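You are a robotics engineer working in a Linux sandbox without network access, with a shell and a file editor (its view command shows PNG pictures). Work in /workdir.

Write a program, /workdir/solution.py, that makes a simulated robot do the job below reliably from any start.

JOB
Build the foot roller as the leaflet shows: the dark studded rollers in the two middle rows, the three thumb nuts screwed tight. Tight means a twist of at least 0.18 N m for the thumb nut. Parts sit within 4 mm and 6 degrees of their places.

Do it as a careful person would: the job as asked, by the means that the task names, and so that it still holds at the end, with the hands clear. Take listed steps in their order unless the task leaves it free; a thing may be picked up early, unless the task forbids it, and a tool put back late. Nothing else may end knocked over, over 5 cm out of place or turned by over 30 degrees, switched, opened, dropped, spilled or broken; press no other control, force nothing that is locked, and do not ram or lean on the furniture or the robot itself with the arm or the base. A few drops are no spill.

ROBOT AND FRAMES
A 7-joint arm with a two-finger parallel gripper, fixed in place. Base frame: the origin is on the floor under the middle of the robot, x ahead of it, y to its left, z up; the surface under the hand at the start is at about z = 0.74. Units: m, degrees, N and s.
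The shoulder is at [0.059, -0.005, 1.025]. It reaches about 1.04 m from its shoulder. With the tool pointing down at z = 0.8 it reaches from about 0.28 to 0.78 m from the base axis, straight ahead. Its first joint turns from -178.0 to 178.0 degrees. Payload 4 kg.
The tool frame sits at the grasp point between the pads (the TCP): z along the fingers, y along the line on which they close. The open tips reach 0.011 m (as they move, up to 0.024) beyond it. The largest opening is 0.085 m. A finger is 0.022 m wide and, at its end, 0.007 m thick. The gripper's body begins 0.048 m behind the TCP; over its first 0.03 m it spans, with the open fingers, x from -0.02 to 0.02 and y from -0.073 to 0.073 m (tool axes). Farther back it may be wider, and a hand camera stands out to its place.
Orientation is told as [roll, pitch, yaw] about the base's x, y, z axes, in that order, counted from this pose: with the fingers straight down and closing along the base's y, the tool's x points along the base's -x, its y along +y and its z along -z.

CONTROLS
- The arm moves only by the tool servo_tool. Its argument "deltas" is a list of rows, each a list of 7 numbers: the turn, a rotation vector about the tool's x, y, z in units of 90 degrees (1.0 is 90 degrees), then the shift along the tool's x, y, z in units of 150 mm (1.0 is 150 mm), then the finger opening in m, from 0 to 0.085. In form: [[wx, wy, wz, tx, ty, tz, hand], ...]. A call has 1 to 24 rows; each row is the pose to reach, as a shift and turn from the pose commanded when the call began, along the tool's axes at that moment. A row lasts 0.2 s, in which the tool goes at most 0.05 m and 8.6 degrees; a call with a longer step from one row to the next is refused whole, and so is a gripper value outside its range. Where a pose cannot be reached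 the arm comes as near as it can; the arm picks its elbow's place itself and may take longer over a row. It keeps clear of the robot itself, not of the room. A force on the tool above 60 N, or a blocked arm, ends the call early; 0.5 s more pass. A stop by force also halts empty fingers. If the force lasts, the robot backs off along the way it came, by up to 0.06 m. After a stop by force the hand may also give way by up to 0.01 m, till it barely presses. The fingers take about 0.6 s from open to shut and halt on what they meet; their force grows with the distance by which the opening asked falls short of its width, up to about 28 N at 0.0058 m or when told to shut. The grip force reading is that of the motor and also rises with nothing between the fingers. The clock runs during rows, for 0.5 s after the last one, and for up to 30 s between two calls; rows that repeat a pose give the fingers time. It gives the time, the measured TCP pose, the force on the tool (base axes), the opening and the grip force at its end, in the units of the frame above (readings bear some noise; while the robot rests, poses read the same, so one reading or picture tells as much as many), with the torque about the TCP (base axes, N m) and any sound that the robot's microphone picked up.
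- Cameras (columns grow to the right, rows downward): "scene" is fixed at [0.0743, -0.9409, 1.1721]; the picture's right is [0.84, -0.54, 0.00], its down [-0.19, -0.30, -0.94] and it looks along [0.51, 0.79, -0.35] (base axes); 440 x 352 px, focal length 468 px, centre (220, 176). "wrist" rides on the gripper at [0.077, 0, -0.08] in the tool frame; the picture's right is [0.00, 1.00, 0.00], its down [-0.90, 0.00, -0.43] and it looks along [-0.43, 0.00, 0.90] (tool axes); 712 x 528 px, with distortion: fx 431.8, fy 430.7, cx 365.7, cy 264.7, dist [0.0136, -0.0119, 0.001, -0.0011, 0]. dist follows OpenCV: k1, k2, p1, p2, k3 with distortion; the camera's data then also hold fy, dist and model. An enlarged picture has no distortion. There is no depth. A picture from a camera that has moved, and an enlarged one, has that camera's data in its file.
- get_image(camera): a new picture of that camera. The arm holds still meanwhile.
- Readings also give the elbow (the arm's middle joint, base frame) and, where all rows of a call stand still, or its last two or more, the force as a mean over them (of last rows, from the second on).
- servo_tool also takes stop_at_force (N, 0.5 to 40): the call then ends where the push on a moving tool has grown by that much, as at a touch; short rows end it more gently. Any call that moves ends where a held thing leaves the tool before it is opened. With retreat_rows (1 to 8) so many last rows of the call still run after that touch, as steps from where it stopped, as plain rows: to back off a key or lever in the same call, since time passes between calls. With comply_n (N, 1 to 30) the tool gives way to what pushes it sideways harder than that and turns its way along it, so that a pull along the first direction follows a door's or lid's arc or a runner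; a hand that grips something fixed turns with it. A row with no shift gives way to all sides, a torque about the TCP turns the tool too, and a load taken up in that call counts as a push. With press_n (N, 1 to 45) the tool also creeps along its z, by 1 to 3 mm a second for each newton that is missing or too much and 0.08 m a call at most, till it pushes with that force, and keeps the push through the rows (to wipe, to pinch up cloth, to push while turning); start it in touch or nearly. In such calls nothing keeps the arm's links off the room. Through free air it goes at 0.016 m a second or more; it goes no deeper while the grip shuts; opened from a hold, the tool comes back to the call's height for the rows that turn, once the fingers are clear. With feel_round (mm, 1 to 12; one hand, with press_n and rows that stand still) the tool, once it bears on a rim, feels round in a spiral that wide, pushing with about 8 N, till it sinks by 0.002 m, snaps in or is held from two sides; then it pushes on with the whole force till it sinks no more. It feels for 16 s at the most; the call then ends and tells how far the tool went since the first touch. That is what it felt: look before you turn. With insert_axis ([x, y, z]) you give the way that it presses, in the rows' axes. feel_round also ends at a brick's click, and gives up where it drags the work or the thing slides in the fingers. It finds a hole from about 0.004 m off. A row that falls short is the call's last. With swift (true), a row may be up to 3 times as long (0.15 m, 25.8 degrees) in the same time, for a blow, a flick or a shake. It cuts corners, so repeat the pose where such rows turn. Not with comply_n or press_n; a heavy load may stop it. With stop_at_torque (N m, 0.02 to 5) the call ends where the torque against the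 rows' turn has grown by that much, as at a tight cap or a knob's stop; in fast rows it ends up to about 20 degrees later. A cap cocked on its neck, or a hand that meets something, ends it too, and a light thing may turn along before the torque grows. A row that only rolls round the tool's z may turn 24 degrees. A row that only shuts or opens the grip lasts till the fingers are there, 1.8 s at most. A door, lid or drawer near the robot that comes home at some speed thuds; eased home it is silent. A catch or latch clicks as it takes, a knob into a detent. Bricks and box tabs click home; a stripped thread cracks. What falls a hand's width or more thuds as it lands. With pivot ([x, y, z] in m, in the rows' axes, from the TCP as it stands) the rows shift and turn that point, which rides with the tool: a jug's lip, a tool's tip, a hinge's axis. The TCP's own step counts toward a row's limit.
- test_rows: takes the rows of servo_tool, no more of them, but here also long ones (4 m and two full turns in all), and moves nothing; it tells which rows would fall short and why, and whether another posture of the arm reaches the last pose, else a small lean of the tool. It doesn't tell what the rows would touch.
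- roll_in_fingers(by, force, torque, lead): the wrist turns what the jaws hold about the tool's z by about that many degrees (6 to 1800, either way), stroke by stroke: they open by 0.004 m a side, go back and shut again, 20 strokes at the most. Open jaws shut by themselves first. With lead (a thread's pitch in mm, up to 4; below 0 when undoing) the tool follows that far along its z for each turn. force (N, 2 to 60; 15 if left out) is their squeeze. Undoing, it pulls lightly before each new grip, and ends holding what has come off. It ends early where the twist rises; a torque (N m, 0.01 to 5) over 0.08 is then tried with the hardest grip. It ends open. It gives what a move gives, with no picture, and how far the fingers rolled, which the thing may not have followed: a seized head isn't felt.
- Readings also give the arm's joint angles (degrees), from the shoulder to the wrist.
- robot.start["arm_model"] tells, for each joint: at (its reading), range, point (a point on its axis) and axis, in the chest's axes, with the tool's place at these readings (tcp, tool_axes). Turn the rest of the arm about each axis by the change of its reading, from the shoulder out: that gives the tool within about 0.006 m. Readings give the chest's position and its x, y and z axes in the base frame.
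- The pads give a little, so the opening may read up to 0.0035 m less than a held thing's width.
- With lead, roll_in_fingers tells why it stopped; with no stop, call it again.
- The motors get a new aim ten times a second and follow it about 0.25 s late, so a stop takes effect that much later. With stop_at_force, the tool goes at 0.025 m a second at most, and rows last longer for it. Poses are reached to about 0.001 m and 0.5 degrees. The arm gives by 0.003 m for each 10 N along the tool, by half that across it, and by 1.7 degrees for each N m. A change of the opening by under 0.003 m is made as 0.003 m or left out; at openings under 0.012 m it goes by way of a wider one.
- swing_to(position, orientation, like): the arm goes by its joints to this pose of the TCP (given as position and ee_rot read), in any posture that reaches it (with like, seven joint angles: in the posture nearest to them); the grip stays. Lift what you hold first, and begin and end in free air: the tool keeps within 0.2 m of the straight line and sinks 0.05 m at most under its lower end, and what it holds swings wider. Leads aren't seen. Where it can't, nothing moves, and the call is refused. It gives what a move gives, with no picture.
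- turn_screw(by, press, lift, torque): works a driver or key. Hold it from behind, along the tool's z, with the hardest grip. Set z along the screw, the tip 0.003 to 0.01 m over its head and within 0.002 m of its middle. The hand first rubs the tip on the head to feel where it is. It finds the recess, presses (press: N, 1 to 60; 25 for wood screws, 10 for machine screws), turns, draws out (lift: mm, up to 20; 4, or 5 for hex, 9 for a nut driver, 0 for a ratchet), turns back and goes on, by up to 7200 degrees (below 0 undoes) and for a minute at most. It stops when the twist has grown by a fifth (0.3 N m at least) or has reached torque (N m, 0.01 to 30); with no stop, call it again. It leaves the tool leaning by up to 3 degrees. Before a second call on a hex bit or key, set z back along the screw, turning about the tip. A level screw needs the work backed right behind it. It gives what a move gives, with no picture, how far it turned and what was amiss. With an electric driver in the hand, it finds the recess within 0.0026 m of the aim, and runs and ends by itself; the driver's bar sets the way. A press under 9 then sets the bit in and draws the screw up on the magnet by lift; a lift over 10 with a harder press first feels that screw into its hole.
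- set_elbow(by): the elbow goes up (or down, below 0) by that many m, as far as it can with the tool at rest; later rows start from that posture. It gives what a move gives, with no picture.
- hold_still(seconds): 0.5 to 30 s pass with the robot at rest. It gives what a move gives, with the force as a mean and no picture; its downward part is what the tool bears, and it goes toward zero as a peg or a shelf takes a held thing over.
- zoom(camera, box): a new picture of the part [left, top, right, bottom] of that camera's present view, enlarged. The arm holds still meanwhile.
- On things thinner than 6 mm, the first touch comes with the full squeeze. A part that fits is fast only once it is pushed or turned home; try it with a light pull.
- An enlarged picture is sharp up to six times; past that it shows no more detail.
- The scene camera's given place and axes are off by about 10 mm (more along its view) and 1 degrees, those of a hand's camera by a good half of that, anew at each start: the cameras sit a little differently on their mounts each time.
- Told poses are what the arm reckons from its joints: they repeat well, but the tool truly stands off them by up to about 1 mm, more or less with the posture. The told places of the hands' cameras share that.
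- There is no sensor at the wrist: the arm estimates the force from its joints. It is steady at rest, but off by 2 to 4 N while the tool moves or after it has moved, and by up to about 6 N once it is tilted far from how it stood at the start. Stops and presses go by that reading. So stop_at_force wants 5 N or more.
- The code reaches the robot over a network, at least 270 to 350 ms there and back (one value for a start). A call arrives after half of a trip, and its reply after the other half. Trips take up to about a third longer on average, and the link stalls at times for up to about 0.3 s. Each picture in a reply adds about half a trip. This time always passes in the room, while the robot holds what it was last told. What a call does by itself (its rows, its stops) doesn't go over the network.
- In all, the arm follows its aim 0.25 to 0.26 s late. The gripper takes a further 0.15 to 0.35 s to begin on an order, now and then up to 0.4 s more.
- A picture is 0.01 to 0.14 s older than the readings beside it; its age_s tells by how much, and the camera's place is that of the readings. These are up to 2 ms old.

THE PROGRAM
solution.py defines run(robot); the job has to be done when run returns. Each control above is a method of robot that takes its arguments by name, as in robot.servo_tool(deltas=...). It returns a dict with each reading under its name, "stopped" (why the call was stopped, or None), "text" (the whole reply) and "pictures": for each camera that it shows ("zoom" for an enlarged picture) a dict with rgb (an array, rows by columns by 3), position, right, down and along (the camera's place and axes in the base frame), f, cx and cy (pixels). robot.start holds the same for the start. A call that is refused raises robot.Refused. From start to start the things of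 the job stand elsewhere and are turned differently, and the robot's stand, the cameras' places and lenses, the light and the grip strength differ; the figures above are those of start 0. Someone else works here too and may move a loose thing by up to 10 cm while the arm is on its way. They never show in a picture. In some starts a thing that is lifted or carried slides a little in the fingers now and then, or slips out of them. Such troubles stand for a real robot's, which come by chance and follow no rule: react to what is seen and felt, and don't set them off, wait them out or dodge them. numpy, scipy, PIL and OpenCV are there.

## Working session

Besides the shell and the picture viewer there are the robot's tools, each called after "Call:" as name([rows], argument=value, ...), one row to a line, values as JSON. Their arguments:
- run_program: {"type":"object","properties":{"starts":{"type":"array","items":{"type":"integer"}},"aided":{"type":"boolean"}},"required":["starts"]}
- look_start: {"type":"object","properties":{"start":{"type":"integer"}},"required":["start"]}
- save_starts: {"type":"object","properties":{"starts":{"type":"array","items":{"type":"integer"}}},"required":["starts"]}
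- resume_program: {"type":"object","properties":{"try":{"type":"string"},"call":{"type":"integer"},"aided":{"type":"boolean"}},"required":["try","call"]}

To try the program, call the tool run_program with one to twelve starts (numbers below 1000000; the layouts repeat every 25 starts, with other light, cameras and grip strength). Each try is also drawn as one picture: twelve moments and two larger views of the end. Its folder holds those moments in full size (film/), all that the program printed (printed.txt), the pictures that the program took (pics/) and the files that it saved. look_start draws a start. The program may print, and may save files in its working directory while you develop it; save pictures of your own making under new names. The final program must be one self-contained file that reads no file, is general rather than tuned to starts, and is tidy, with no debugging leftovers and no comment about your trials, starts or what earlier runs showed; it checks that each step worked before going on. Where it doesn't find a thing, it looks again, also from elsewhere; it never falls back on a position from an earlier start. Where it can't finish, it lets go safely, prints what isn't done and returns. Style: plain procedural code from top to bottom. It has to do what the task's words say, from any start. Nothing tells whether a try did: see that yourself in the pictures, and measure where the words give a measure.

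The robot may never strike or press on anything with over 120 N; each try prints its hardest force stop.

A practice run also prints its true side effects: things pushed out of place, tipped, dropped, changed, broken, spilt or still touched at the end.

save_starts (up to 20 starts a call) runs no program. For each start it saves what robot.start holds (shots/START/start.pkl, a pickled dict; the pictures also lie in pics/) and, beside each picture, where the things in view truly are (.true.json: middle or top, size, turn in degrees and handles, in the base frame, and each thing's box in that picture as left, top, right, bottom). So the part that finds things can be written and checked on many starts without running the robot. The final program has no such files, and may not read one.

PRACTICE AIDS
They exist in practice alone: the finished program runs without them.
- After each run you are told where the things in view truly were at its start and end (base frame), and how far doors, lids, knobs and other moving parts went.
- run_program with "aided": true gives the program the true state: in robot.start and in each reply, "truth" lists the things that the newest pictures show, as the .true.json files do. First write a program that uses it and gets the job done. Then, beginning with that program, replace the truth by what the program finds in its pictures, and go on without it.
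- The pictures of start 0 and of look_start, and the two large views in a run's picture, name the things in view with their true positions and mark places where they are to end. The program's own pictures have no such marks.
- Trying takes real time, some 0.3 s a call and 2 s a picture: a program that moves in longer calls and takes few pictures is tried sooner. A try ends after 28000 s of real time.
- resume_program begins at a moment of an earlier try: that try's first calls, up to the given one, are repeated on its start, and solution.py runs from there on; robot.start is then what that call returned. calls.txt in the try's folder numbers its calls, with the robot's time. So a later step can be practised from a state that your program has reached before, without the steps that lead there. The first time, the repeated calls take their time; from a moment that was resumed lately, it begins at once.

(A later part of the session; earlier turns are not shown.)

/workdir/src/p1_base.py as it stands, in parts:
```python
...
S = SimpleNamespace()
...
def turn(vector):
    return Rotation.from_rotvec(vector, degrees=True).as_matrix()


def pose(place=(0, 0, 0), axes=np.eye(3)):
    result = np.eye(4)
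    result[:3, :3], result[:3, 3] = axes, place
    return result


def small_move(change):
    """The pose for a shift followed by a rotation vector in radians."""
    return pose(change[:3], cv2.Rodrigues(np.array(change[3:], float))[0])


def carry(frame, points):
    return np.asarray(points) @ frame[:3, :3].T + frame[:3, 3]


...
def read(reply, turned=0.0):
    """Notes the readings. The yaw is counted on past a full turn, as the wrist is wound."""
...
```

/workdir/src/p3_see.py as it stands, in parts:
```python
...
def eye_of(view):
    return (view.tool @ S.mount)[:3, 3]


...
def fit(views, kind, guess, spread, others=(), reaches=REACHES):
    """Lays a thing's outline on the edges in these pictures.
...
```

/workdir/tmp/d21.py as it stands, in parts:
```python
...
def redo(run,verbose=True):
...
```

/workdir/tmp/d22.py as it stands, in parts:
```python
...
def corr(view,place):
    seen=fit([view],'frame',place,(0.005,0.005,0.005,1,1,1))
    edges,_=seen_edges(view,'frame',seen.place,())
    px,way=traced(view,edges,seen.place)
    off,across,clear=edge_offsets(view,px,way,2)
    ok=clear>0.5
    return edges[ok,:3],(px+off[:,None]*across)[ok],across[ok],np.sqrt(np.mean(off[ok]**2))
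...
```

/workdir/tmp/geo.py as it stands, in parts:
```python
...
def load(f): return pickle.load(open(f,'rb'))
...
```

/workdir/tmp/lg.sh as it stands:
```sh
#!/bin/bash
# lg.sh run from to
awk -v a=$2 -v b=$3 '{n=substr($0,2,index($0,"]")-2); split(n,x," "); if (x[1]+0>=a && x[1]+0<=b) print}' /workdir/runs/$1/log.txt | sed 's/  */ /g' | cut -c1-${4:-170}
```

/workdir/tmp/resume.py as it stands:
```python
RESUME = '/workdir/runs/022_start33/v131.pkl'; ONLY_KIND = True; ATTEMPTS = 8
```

```bash
cd /workdir; cat > tmp/d24.py <<'E'
exec(open('/workdir/tmp/d22.py').read().split("if __name__")[0])
AM=pickle.load(open('/workdir/shots/0/start.pkl','rb'))['arm_model']
def screws(q):
    T=pose([0,0,1.025]);out=[]
    for a,p,ax,qq in zip(AM['at'],AM['point'],AM['axis'],q):
        p=np.array(p);ax=np.array(ax)/norm(ax)
        out.append((carry(T,p),T[:3,:3]@ax))
        T=T@pose(p)@pose(axes=turn((qq-a)*ax))@pose(-p)
    return out,T@pose(AM['tcp'],np.array(AM['tool_axes']).T)
def corrected(v,dq):
    T=np.eye(4)
    for (p,ax),d in zip(v.screws,dq): T=T@pose(p)@pose(axes=turn(d*ax))@pose(-p)
    return T@v.tool
def ba2(views,cs,sig,truth=None):
    m0,f0=S.mount,S.frame.place
    def res(u):
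        out=[]
        m=m0@small_move(u[:6]);f=f0@small_move([*u[6:8],0,0,0,u[8]])
        for v,(P,px,ac,_) in zip(views,cs):
            r=carry(inv(corrected(v,u[9:])@m)@f,P);r=r[:,:2]/r[:,2:]
            q=r*[v.lens[0,0],v.lens[1,1]]+v.lens[:2,2]
            out.append(((q-px)*ac).sum(1)[::2])
        return np.r_[np.concatenate(out),u[9:]/sig]
    r=least_squares(res,np.zeros(16),x_scale=np.r_[[0.01]*9,[1]*7],loss='soft_l1',f_scale=0.5)
    u=r.x
    print('   sig',sig,'rms',np.sqrt(np.mean(r.fun**2)).round(3),'mount',rel(NOMINAL,m0@small_move(u[:6])),'frame',(f0@small_move([*u[6:8],0,0,0,u[8]]))[:2,3]*1000,'dq',u[9:])
for run in sys.argv[1:]:
    views=redo(run,False)
    place,mount=S.frame.place,S.mount
    more=[]
    for k in range(12,int(os.environ.get('N',20))):
        v=lv(f'/workdir/runs/{run}/v{k:03d}.pkl')
        S.mount=mount;S.built=[]
        f=fit([v],'frame',place,(0.005,0.005,0.005,1,1,1),reaches=(8,6,4,3,2))
        if f.match>0.55 and f.share>0.3: more.append(v)
    S.frame.place=place
    for vs in (views,views+more):
        for v in vs: v.screws,T=screws(v.p['state']['joints'])
        print('  n',len(vs),'fk',rel(T,v.tool))
        cs=[corr(v,S.frame.place) for v in vs]
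        for sig in (1e-4,0.05,1): ba2(vs,cs,sig)
E
N=24 python tmp/d24.py 035_start41 035_start40
```

```text
Traceback (most recent call last):
  File "/workdir/tmp/d24.py", line 1, in <module>
    exec(open('/workdir/tmp/d22.py').read().split("if __name__")[0])
    ~~~~^^^^^^^^^^^^^^^^^^^^^^^^^^^^^^^^^^^^^^^^^^^^^^^^^^^^^^^^^^^^
  File "<string>", line 1
    exec(open('/workdir/tmp/d21.py').read().split("
                                                  ^
SyntaxError: unterminated string literal (detected at line 1)
```

```bash
cd /workdir; sed -i '1s/.*/exec(open("\/workdir\/tmp\/d22.py").read().rsplit("if __name__",1)[0])/' tmp/d24.py; N=24 python tmp/d24.py 035_start41 035_start40
```

```text
035_start41 misfit 1.14 5 mount [ 3.62 -0.2   7.38  0.2  -0.16 -0.5 ]
   frame [636.77 -47.41 740.  ] -1.6853126206236295 [0.635, -0.046, 0.774] -92.0
  n 5 fk [ 0.28  0.2   0.43 -0.02 -0.09 -0.14]
   sig 0.0001 rms 0.773 mount [ 3.93  0.9   7.48  0.44 -0.26 -0.74] frame [636.82 -47.24] dq [-0. -0. -0.  0. -0.  0.  0.]
   sig 0.05 rms 0.543 mount [ 2.84  0.52  7.29  0.35  0.02 -0.43] frame [635.37 -44.02] dq [ 0.   -0.01 -0.21 -0.   -0.15  0.22  0.  ]
   sig 1 rms 0.489 mount [ 3.28  0.51  7.3   0.35 -0.13 -0.07] frame [635.3  -43.89] dq [ 0.   -0.   -0.22 -0.   -0.16  0.23  0.39]
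  n 12 fk [-0.16 -0.42 -0.05  0.06 -0.01 -0.08]
   sig 0.0001 rms 1.493 mount [ 2.87  0.49  7.24  0.36 -0.03 -0.45] frame [636.72 -47.42] dq [-0.  0. -0.  0.  0.  0. -0.]
   sig 0.05 rms 0.702 mount [ 2.47  0.85  6.62  0.45  0.1  -0.4 ] frame [635.96 -44.44] dq [ 0.    0.18 -0.23 -0.22 -0.07  0.33 -0.  ]
   sig 1 rms 0.663 mount [ 1.96  0.85  6.58  0.45  0.27 -0.77] frame [636.01 -44.46] dq [-0.    0.19 -0.22 -0.23 -0.07  0.34 -0.4 ]
035_start40 misfit 0.44 5 mount [-0.38  0.72 -7.39 -0.09  0.08 -0.38]
   frame [ 639.48 -150.4   740.  ] -0.10391398939882733 [0.64, -0.15, 0.774] -90.0
  n 5 fk [-0.48 -0.36  0.45  0.09 -0.02 -0.03]
   sig 0.0001 rms 0.514 mount [-0.32  0.92 -7.35 -0.04  0.07 -0.46] frame [ 639.54 -150.34] dq [-0. -0.  0. -0. -0. -0.  0.]
   sig 0.05 rms 0.466 mount [-0.1   0.31 -6.4  -0.16  0.01 -0.49] frame [ 639.97 -151.07] dq [ 0.   -0.12  0.05  0.06  0.   -0.09  0.  ]
   sig 1 rms 0.448 mount [-0.07  0.28 -6.23 -0.16 -0.   -0.48] frame [ 639.97 -151.11] dq [-0.   -0.16  0.05  0.1   0.01 -0.12  0.01]
  n 13 fk [-0.67 -0.32 -0.14  0.05 -0.07  0.04]
   sig 0.0001 rms 0.79 mount [-0.46  0.54 -7.44 -0.11  0.1  -0.45] frame [ 639.58 -150.39] dq [-0. -0.  0. -0. -0. -0. -0.]
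   sig 0.05 rms 0.664 mount [ 0.32  0.46 -6.65 -0.12 -0.1  -0.48] frame [ 641.42 -150.75] dq [ 0.   -0.06 -0.02 -0.    0.02 -0.2  -0.  ]
   sig 1 rms 0.655 mount [-1.51  0.46 -6.59 -0.13  0.46 -1.68] frame [ 641.46 -150.75] dq [-0.   -0.07 -0.02  0.01  0.02 -0.22 -1.32]
```

```bash
cd /workdir; tmp/lg.sh 035_start47 640 1100 200 | grep -v "press\|survey\|take_stock\|build_in\|roll:\|force on the\|---\|see_frame" | head -50
```

```text
[643 1425] tighten True 
[645 1426] sits_right True [ 0.6 0.2 1.9 -0.6 -0.1 -0. ] m 0.68 err [-0.2 -0.2 0.2] (tilt 0 yaw -130.0) 
[652 1441] see_again True v91 [ 843.7 -379.9 749.3] err [-1.3 2.1 1.3] (tilt 0 yaw 131.0) tool [ 835.2 -379.6 800. ] y171 l44 j[-39. 70. -21. 52. -2. 20. 32.] 
[661 1460] STOP servo_tool STRESS drop [0.6897, -0.1937, 0.8572] [-0.5, 1.7, 0.9] 0.0
[661 1460] travel False [ 616.6 -101.4 858.9] y170 l44 at [ 689.7 -193.7 857.2] y170 l44 
[661 1460] insert False [ 689.7 -193.7 857.2] y170 l44 j[-32. 42. -17. 106. -7. -11. 22.] off [ 79.5 -86.9 22.5] 
[663 1464] put_aside None [ 689.9 -194.1 887.5] y170 l44 
[700 1531] examine None v101 at [766. -44.] -> nut[771.3 -48.1 754. ] ax[ 54. 4. -84.] zz-0.84 m0.54/0.50 err [-0.7 0.9 0. ] (tilt 144 yaw -83.0) cpu9
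[705 1552] see_again True v102 [771.1 -48.5 754.4] err [-0.9 0.5 0.4] (tilt 144 yaw -83.0) tool [765.2 -45.3 809.4] y162 l34 j[ 7. 51. 22. 89. -73. 21. 50.] 
[711 1566] see_again True v103 [771.4 -48.4 754.4] err [-0.6 0.6 0.4] (tilt 144 yaw -83.0) tool [757.4 -46.2 809.2] y-167 l39 j[ -5. 49. 4. 94. -97. 12. 113.] 
[717 1580] see_again True v104 [771.2 -48.4 754.5] err [-0.8 0.6 0.5] (tilt 144 yaw -83.0) tool [765.1 -45.5 809.2] y162 l35 j[ 7. 51. 22. 89. -77. 20. 54.] 
[723 1594] see_again True v105 [771.5 -48.5 754.5] err [-0.5 0.5 0.5] (tilt 144 yaw -83.0) tool [758.5 -47.6 809.1] y-167 l39 j[ -7. 49. 2. 94. -97. 10. 114.] 
[723 1594] pick False w 0.0363 [758.5 -47.6 809.1] y-167 l39 firm False cpu17
[723 1594] put_aside None [758.5 -47.6 809.1] y-167 l39 
[761 1670] examine None v115 at [766. -51.] -> nut[771.3 -48.3 754.4] ax[ 54. 5. -84.] zz-0.84 m0.55/0.53 err [-0.7 0.7 0.4] (tilt 144 yaw -83.0) cpu9
[766 1691] see_again True v116 [771.2 -48.6 754.5] err [-0.8 0.4 0.5] (tilt 144 yaw -83.0) tool [765. -45.3 810.4] y166 l33 j[ 9. 52. 26. 86. -69. 25. 47.] 
[770 1701] see_again True v117 [771.4 -48.3 754.5] err [-0.6 0.7 0.5] (tilt 144 yaw -83.0) tool [761.8 -51.5 811.2] y-170 l40 j[ -6. 49. 3. 93. -96. 11. 110.] 
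[781 1722] pick False w 0.016 [761.7 -52.2 811.2] y-170 l40 firm False cpu9
[787 1739] put_aside None [426.6 -49.4 812.7] y180 l24 
[825 1813] examine None v127 at [437. -51.] -> nut[433.9 -48.9 749.3] ax[ -0. 3. -100.] zz-1.00 m0.62/0.59 err [-0.1 1.1 1.3] (tilt 180 yaw -88.0) cpu9
[830 1832] see_again True v128 [434.3 -49.5 749.5] err [0.3 0.5 1.5] (tilt 180 yaw -88.0) tool [427.8 -54.4 800.6] y-148 l45 j[ -9. 54. 51. 143. -98. 84. 175.] 
[836 1842] pick False w 0.0363 [426. -53.4 829.7] y-143 l45 firm False 
[836 1842] put_aside None [426. -53.4 829.7] y-143 l45 
[874 1916] examine None v138 at [437. -51.] -> nut[433.7 -49.1 749.2] ax[ 0. 3. -100.] zz-1.00 m0.62/0.59 err [-0.3 0.9 1.2] (tilt 180 yaw -88.0) cpu9
[879 1936] see_again True v139 [433.5 -49.4 749.3] err [-0.5 0.6 1.3] (tilt 180 yaw -88.0) tool [427.2 -42.8 799.3] y131 l43 j[ 53. 47. 37. 145. -43. -23. -35.] 
[890 1953] pick False w 0.0252 [428.4 -43. 800.5] y136 l41 firm False 
[896 1970] put_aside None [429.9 -70.1 794.7] y90 l46 
[934 2047] examine None v149 at [430. -51.] -> nut[429.2 -50.9 754.8] ax[ -3. 100. -1.] zz-0.01 m0.41/0.41 err [0.2 0.1 1.8] (tilt 90 yaw -180.0) cpu10
[940 2070] see_again True v150 [429.4 -49.9 754.2] err [0.4 1.1 1.2] (tilt 90 yaw -180.0) tool [428.9 -33.3 799.8] y-88 l30 j[ 23. 38. 7. 119. 41. 40. 39.] 
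[943 2074] see_again True v151 [429.2 -50.5 754.3] err [0.2 0.5 1.3] (tilt 90 yaw -180.0) tool [428.6 -34.3 802.4] y-87 l22 j[ 15. 34. 2. 120. 38. 35. 48.] 
[959 2102] see_held True v152 slid [ 0.6 -0.1 0.7 0. 8. -0. ] m 0.53/0.75 err [-0.9 0.5 1.2] (tilt 8 yaw 71.0) 
[962 2106] see_held True v153 slid [ 0. 0. 0. -0. -0.1 -0. ] m 0.71/0.71 err [-1. 0.6 1.4] (tilt 1 yaw 68.0) 
[969 2117] insert True [ 608.5 -108.2 829.9] y-157 l68 j[-78. 81. -61. 121. 25. -19. 64.] off [-0.9 0.1 1.5] 
[999 2362] tighten True 
[1001 2363] sits_right True [ 0.5 -0.6 2. -0.4 -0.3 -0. ] m 0.68 err [0.6 0.3 0.2] (tilt 0 yaw 42.0) 
[1002 2366] travel False [ 920.5 -370.6 796.8] y-177 l56 at [ 625.1 -101.6 859.5] y148 l0 
[1002 2366] pick False w 0.0353 [ 625.1 -101.6 859.5] y148 l0 firm True 
[1002 2366] put_aside None [ 625.1 -101.6 859.5] y148 l0 
[1041 2441] examine None v165 at [ 927. -373.] -> nut[ 931.3 -371.7 748.7] ax[ -2. 3. 100.] zz1.00 m0.67/0.67 err [0.3 0.3 0.7] (tilt 0 yaw -48.0) cpu9
[1047 2465] see_again True v166 [ 931.3 -371.7 749.7] err [0.3 0.3 1.7] (tilt 0 yaw -48.0) tool [ 920.1 -371.7 796.4] y-176 l65 j[-41. 86. -32. 35. -49. 21. 97.] 
[1060 2492] STOP servo_tool STRESS drop [0.6061, -0.2606, 0.8543] [-1.2, 2.1, 2.2] 0.0
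[1060 2492] travel False [ 605.5 -220.9 854.3] y-178 l64 at [ 606.1 -260.6 854.3] y-178 l64 
[1060 2492] insert False [ 606.1 -260.6 854.3] y-178 l64 j[-89. 91. -81. 118. -34. -32. 121.] off [ 3.3 -39.6 24. ] 
[1062 2496] put_aside None [ 605.6 -261.2 884.6] y-178 l64 
[1099 2567] examine None v176 at [ 598. -338.] -> nut[ 600.8 -335.2 756. ] ax[12. 5. 99.] zz0.99 m0.71/0.70 err [-0.2 0.8 1. ] (tilt 6 yaw 175.0) cpu9
```

```bash
cd /workdir; tmp/lg.sh 035_start42 1000 1400 200 | grep -v "survey\|take_stock\|build_in\|roll:\|---\|see_frame" | head -50; cat tmp/x1.py; cat tmp/res.sh
```

```text
[1000 2326] STOP servo_tool in row 9: the force on the tool ch [0.6843, -0.1046, 0.7988] [0.0, 2.5, 1.7] 0.0323
[1005 2333] pick False w 0.0323 [ 678.2 -103.8 818.9] y-179 l45 firm False 
[1005 2333] put_aside None [ 678.2 -103.8 818.9] y-179 l45 
[1043 2407] examine None v162 at [ 689. -107.] -> nut[ 694.3 -104.6 765.2] ax[-100. -0. 6.] zz0.06 m0.31/0.29 err [ 4.3 -0.6 -1.8] (tilt 90 yaw -90.0) cpu10
[1043 2407] plan_drag [ 693.3 -102.7 806.2] y90 l0 way [-0. -5. 0.] 
[1049 2433] STOP servo_tool in row 7: the force on the tool ch [0.6931, -0.1033, 0.8033] [0.6, -0.6, 0.4] 0.0
[1050 2434] press [0.6, -0.9, 3.9] [0.693, -0.1033, 0.8033]
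[1053 2441] drag None [ 693. -112.6 842.4] y90 l0 
[1053 2441] put_aside None [ 693. -112.6 842.4] y90 l0 
[1091 2516] examine None v172 at [ 689. -128.] -> nut[ 690.3 -132.9 766.5] ax[100. 1. 7.] zz0.07 m0.51/0.45 err [ 0.3 -0.9 -0.5] (tilt 90 yaw 90.0) cpu9
[1091 2516] plan_grasp None None 
[1091 2516] plan_drag [ 691.1 -134.7 807.5] y90 l0 way [ 0.1 19.6 -0. ] 
[1097 2540] STOP servo_tool in row 6: the force on the tool ch [0.6914, -0.1352, 0.8033] [0.4, -1.2, 2.3] 0.0
[1098 2542] press [-0.5, -0.9, 6.0] [0.6917, -0.1354, 0.8033]
[1103 2552] press [-4.2, 0.9, 9.3] [0.6922, -0.1298, 0.8032]
[1107 2560] STOP servo_tool in row 8: the force on the tool ch [0.6912, -0.1244, 0.803] [-0.3, -0.2, 1.1] 0.0
[1108 2561] press [-1.2, -0.3, 4.8] [0.6914, -0.1247, 0.803]
[1112 2570] STOP servo_tool in row 8: the force on the tool ch [0.6909, -0.1201, 0.8033] [0.9, 0.9, -0.3] 0.0
[1113 2572] press [-0.2, 0.9, 3.2] [0.6912, -0.1204, 0.8033]
[1116 2578] drag None [ 691. -110.3 842.6] y90 l0 
[1116 2578] put_aside None [ 691. -110.3 842.6] y90 l0 
[1154 2650] examine None v182 at [ 696. -121.] -> nut[ 691.7 -124.6 766.8] ax[100. 2. 7.] zz0.07 m0.50/0.46 err [ 0.7 -0.6 -0.2] (tilt 90 yaw 91.0) cpu9
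[1154 2650] plan_grasp None None 
[1154 2650] plan_drag [ 692.5 -126.4 807.8] y90 l0 way [ 0. 12.3 -0. ] 
[1160 2676] STOP servo_tool in row 8: the force on the tool ch [0.6928, -0.1258, 0.8033] [-0.2, 0.4, 1.1] 0.0
[1161 2677] press [-1.5, 0.6, 5.0] [0.693, -0.1259, 0.8034]
[1165 2685] STOP servo_tool in row 7: the force on the tool ch [0.6927, -0.1207, 0.8033] [0.8, 0.0, 2.3] 0.0
[1166 2687] press [-0.4, 0.3, 6.7] [0.6928, -0.1207, 0.8033]
[1169 2694] drag None [ 692.1 -108.4 842.4] y90 l0 
[1169 2694] put_aside None [ 692.1 -108.4 842.4] y90 l0 
[1207 2767] examine None v192 at [ 689. -107.] -> nut[ 692.2 -108.1 766.3] ax[100. -0. 7.] zz0.07 m0.50/0.45 err [ 0.2 -1.1 -0.7] (tilt 90 yaw -90.0) cpu9
[1212 2785] see_again False v193 [ 692.2 -108.1 766.3] err [ 0.2 -1.1 -0.7] (tilt 90 yaw -90.0) tool [ 682.3 -108.2 826.9] y180 l45 j[ 7. 47. 32. 114. -130. 36. 130.] 
[1212 2785] pick False w 0.0315 [ 682.3 -108.2 826.9] y180 l45 firm False 
[1212 2785] put_aside None [ 682.3 -108.2 826.9] y180 l45 
[1250 2857] examine None v203 at [ 689. -107.] -> nut[ 692.3 -108.2 766.3] ax[100. -0. 8.] zz0.08 m0.51/0.46 err [ 0.3 -1.2 -0.7] (tilt 90 yaw -90.0) cpu9
[1255 2875] see_again False v204 [ 692.3 -108.2 766.3] err [ 0.3 -1.2 -0.7] (tilt 90 yaw -90.0) tool [ 682.9 -108.3 826.6] y-180 l45 j[ 7. 47. 32. 113. -129. 37. 130.] 
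[1255 2875] pick False w 0.0319 [ 682.9 -108.3 826.6] y-180 l45 firm False 
[1255 2875] put_aside None [ 682.9 -108.3 826.6] y-180 l45 
[1293 2947] examine None v214 at [ 689. -107.] -> nut[ 692.3 -108.2 766. ] ax[100. 0. 9.] zz0.09 m0.50/0.45 err [ 0.3 -1.2 -1. ] (tilt 90 yaw -90.0) cpu9
[1298 2965] see_again True v215 [ 692.8 -108.3 766.4] err [ 0.8 -1.3 -0.6] (tilt 90 yaw -90.0) tool [ 683.2 -108.2 827.1] y180 l46 j[ 4. 46. 29. 114. -132. 35. 133.] 
[1310 2984] STOP servo_tool in row 6: the held thing left the [0.68, -0.1077, 0.8096] [-1.2, 0.2, -0.1] 0.0
[1310 2984] pick False w 0.0 [ 680. -107.7 809.6] y-179 l45 firm False 
[1312 2988] put_aside None [ 680.3 -107.2 839.6] y-180 l45 
[1350 3061] examine None v225 at [ 696. -107.] -> nut[ 689.8 -108.5 766.3] ax[100. 5. 6.] zz0.06 m0.46/0.41 err [-0.2 -0.5 -0.7] (tilt 90 yaw -85.0) cpu10
def _resume(robot):
    p = pickle.load(open(RESUME, "rb")); vars(S).update(p["state"]); S.robot = robot; S.undone = []; S.missed = []
    read(robot.hold_still(seconds=0.5)); S.held = None
    last = [np.array([.633, -.165, .767])]
    def nut():
        look()
        T = [t for t in D.truth if "nut" in t["name"] and abs(t["centre"][2] - .807) + abs(t["tilt"]) > 0.002]
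        if not T: return last[0], dict(tilt=None, yaw=None)
        t = min(T, key=lambda t: norm(np.array(t["centre"]) - (.63, -.16, .767)))
        last[0] = np.array(t["centre"])
        return last[0], t
    c, t = nut(); F = S.frame.place; yaw = heading(F[:3, 0])
    def corner(): return min((carry(S.tool, [x, 0, TIP - finger_swing(S.width)[1]]) for x in (-PAD, PAD)), key=lambda p: p[2])
    for lean, press, shut, step in ((45, 0.004, 0.0245, 0.015), (45, 0.004, 0.024, 0.015), (45, 0.004, 0, 0.015), (45, 0.009, 0.024, 0.015), (45, 0.009, 0, 0.015), (45, 0.004, 0.025, 0.005)):
        local = carry(inv(F), c); low = carry(F, [0, local[1], 0.036])
        if abs(local[0]) > 0.005 or c[2] > .769: break
        tool = pose(low, attitude(yaw + 180, lean, yaw))
        off = min((tool[:3, :3] @ [x, 0, TIP] for x in (-PAD, PAD)), key=lambda p: p[2])
        tool = shifted(tool, -off)
        travel(shifted(tool, 0.03 * Z), 0.031); align(shifted(tool, 0.03 * Z))
        move(tool, step=0.005); align(tool)
        move(shifted(S.tool, -0.012 * Z), step=0.002, touch=5)
        if press: move(shifted(S.tool, -press * Z), step=0.002)
        r = read(robot.hold_still(seconds=0.5)); log("lean", lean, "press", press, shut, step, "corner", corner() * 1000, "nut", c * 1000, r["force"])
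        set_fingers(shut)
        r = read(robot.hold_still(seconds=0.5)); log("   shut", S.width, "corner", corner() * 1000, r["force"], r["gripper_force"])
        move(shifted(S.tool, (0.012 + press) * Z), step=step); w = S.width; c, t = nut(); log("   lifted", w, S.width, "corner", corner() * 1000, c * 1000, t["tilt"], t["yaw"])
        if c[2] > 0.771:
            robot.hold_still(seconds=3); c, t = nut(); log("   later", S.width, c * 1000, t["tilt"], t["yaw"])
            move(shifted(S.tool, -(c[2] - 0.768) * Z), step=0.003)
        set_fingers(0.036); move(shifted(S.tool, 0.03 * Z), step=0.01); c, t = nut()
#!/bin/bash
# res.sh run view [extra]: builds a solution that resumes after that view; prints the call number
cd /workdir; echo "RESUME = '/workdir/runs/$1/v$(printf %03d $2).pkl'; ONLY_KIND = True; ATTEMPTS = 8" > tmp/resume.py
cat src/p[0-9]*.py $3 tmp/resume.py src/dev.py > solution.py
n=$(( $(grep -c get_image runs/$1/calls.txt) - $(ls runs/$1/v*.pkl | wc -l) + $2 )); grep get_image runs/$1/calls.txt | sed -n "${n}p"
```

```bash
cd /workdir; cat > tmp/d25.py <<'E'
exec(open("/workdir/tmp/d24.py").read().rsplit("for run in sys.argv",1)[0])
def solve2(given,place,sights,sig):
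    def errors(u):
        found=[u[:3]/0.008,u[3:6]/0.012,u[9:]/sig]
        F=place@small_move([*u[6:8],0,0,0,u[8]])
        for v,seen in sights:
            off=inv(F)@corrected(v,u[9:])@given@small_move(u[:6])@seen
            found+=[off[:3,3]/0.0005,Rotation.from_matrix(off[:3,:3]).as_rotvec()/0.003]
        return np.concatenate(found)
    r=least_squares(errors,np.zeros(16),x_scale=np.r_[[0.01]*9,[1]*7],loss='soft_l1');u=r.x
    return given@small_move(u[:6]),place@small_move([*u[6:8],0,0,0,u[8]]),u[9:]
for run in sys.argv[1:]:
    import io,contextlib
    with contextlib.redirect_stdout(io.StringIO()): views=redo(run,False)
    place,mount=S.frame.place,S.mount
    def sight(v):
        v.screws,_=screws(v.p['state']['joints'])
        f=fit([v],'frame',place,(0.005,0.005,0.005,1,1,1),reaches=(8,6,4,3,2,2))
        return f,inv(v.tool@mount)@f.place
    cal=[(v,sight(v)[1]) for v in views]
    test=[]
    for k in range(12,90):
        v=lv(f'/workdir/runs/{run}/v{k:03d}.pkl')
        S.mount=mount
        if len(S.built)>8: break
        if norm(eye_of(v)-place[:3,3])>0.3: continue
        f,s=sight(v)
        if f.match>0.5 and f.share>0.25: test.append((v,s))
    out=[]
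    for sig in (1e-4,0.05,0.1,0.2):
        m,F,dq=solve2(mount,place,cal,sig)
        e=np.array([rel(F,corrected(v,dq)@m@s) for v,s in test])
        out.append(f"{sig}: {np.median(norm(e[:,:2],axis=1)):.2f} {np.median(abs(e[:,2])):.2f} m{rel(mount,m)[:3].round(1)}")
    m,F,dq=solve2(mount,place,cal+test,0.15)
    print(run,len(test),' | '.join(out),'ALL',rel(mount,m)[:3].round(1),dq.round(2))
E
python tmp/d25.py 035_start4{0,1,2,3,4,5,6,7}
```

```text
035_start40 14 0.0001: 0.42 0.16 m[-0. -0. -0.] | 0.05: 0.38 0.10 m[ 0.1 -0.2  0.3] | 0.1: 0.34 0.13 m[ 0.1 -0.3  0.4] | 0.2: 0.31 0.20 m[ 0.1 -0.4  0.4] ALL [ 0.2 -0.3  0.3] [ 0.    0.04  0.01 -0.11  0.   -0.05  0.  ]
035_start41 14 0.0001: 0.69 0.61 m[-0.  0.  0.] | 0.05: 0.65 0.43 m[-0.4  0.5 -0.4] | 0.1: 0.68 0.36 m[-0.7  0.8 -0.9] | 0.2: 0.69 0.27 m[-0.8  0.9 -1.2] ALL [-1.1  0.7 -0.5] [-0.    0.18 -0.22 -0.26 -0.07  0.34 -0.  ]
035_start42 13 0.0001: 0.33 0.10 m[ 0.  0. -0.] | 0.05: 0.31 0.10 m[-0.   0.1 -0. ] | 0.1: 0.31 0.15 m[-0.1  0.1 -0.1] | 0.2: 0.35 0.17 m[-0.1  0.2 -0.3] ALL [ 0.  -0.1  0.2] [ 0.    0.02 -0.04 -0.07  0.01  0.03  0.  ]
035_start43 18 0.0001: 0.36 0.24 m[ 0.1 -0.1 -0. ] | 0.05: 0.34 0.18 m[ 0.2 -0.1 -0. ] | 0.1: 0.33 0.10 m[ 0.2 -0.1 -0. ] | 0.2: 0.34 0.15 m[ 0.2 -0.1 -0. ] ALL [ 0.1  0.2 -0. ] [-0.    0.04  0.07 -0.05  0.05 -0.    0.  ]
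035_start44 23 0.0001: 0.37 0.17 m[ 0.7 -0.5 -0.2] | 0.05: 0.42 0.20 m[ 0.7 -0.6 -0. ] | 0.1: 0.46 0.24 m[ 0.7 -0.7  0.1] | 0.2: 0.50 0.26 m[ 0.6 -0.8  0.2] ALL [ 0.6 -0.3  0. ] [-0.   -0.02 -0.07  0.01  0.06 -0.01 -0.01]
035_start45 13 0.0001: 0.40 0.33 m[0.1 0.  0. ] | 0.05: 0.35 0.25 m[ 0.1 -0.   0.1] | 0.1: 0.36 0.18 m[ 0.  -0.1  0.1] | 0.2: 0.33 0.09 m[-0.  -0.  -0.1] ALL [0.  0.2 0.1] [ 0.    0.01  0.12 -0.02 -0.01 -0.03  0.01]
035_start46 12 0.0001: 0.34 0.32 m[ 0.  0. -0.] | 0.05: 0.34 0.30 m[ 0.  -0.1  0.1] | 0.1: 0.34 0.30 m[ 0.  -0.1  0.3] | 0.2: 0.35 0.30 m[ 0.  -0.1  0.3] ALL [ 0.  -0.1  0.5] [ 0.   -0.01 -0.02 -0.03 -0.01  0.03 -0.  ]
035_start47 16 0.0001: 0.49 0.29 m[-0.  0.  0.] | 0.05: 0.43 0.25 m[-0.  -0.1  0.2] | 0.1: 0.34 0.25 m[-0.  -0.2  0.2] | 0.2: 0.29 0.26 m[-0.1 -0.2  0.1] ALL [ 0.1 -0.3  0.3] [ 0.    0.04 -0.05 -0.05 -0.   -0.07 -0.01]
```

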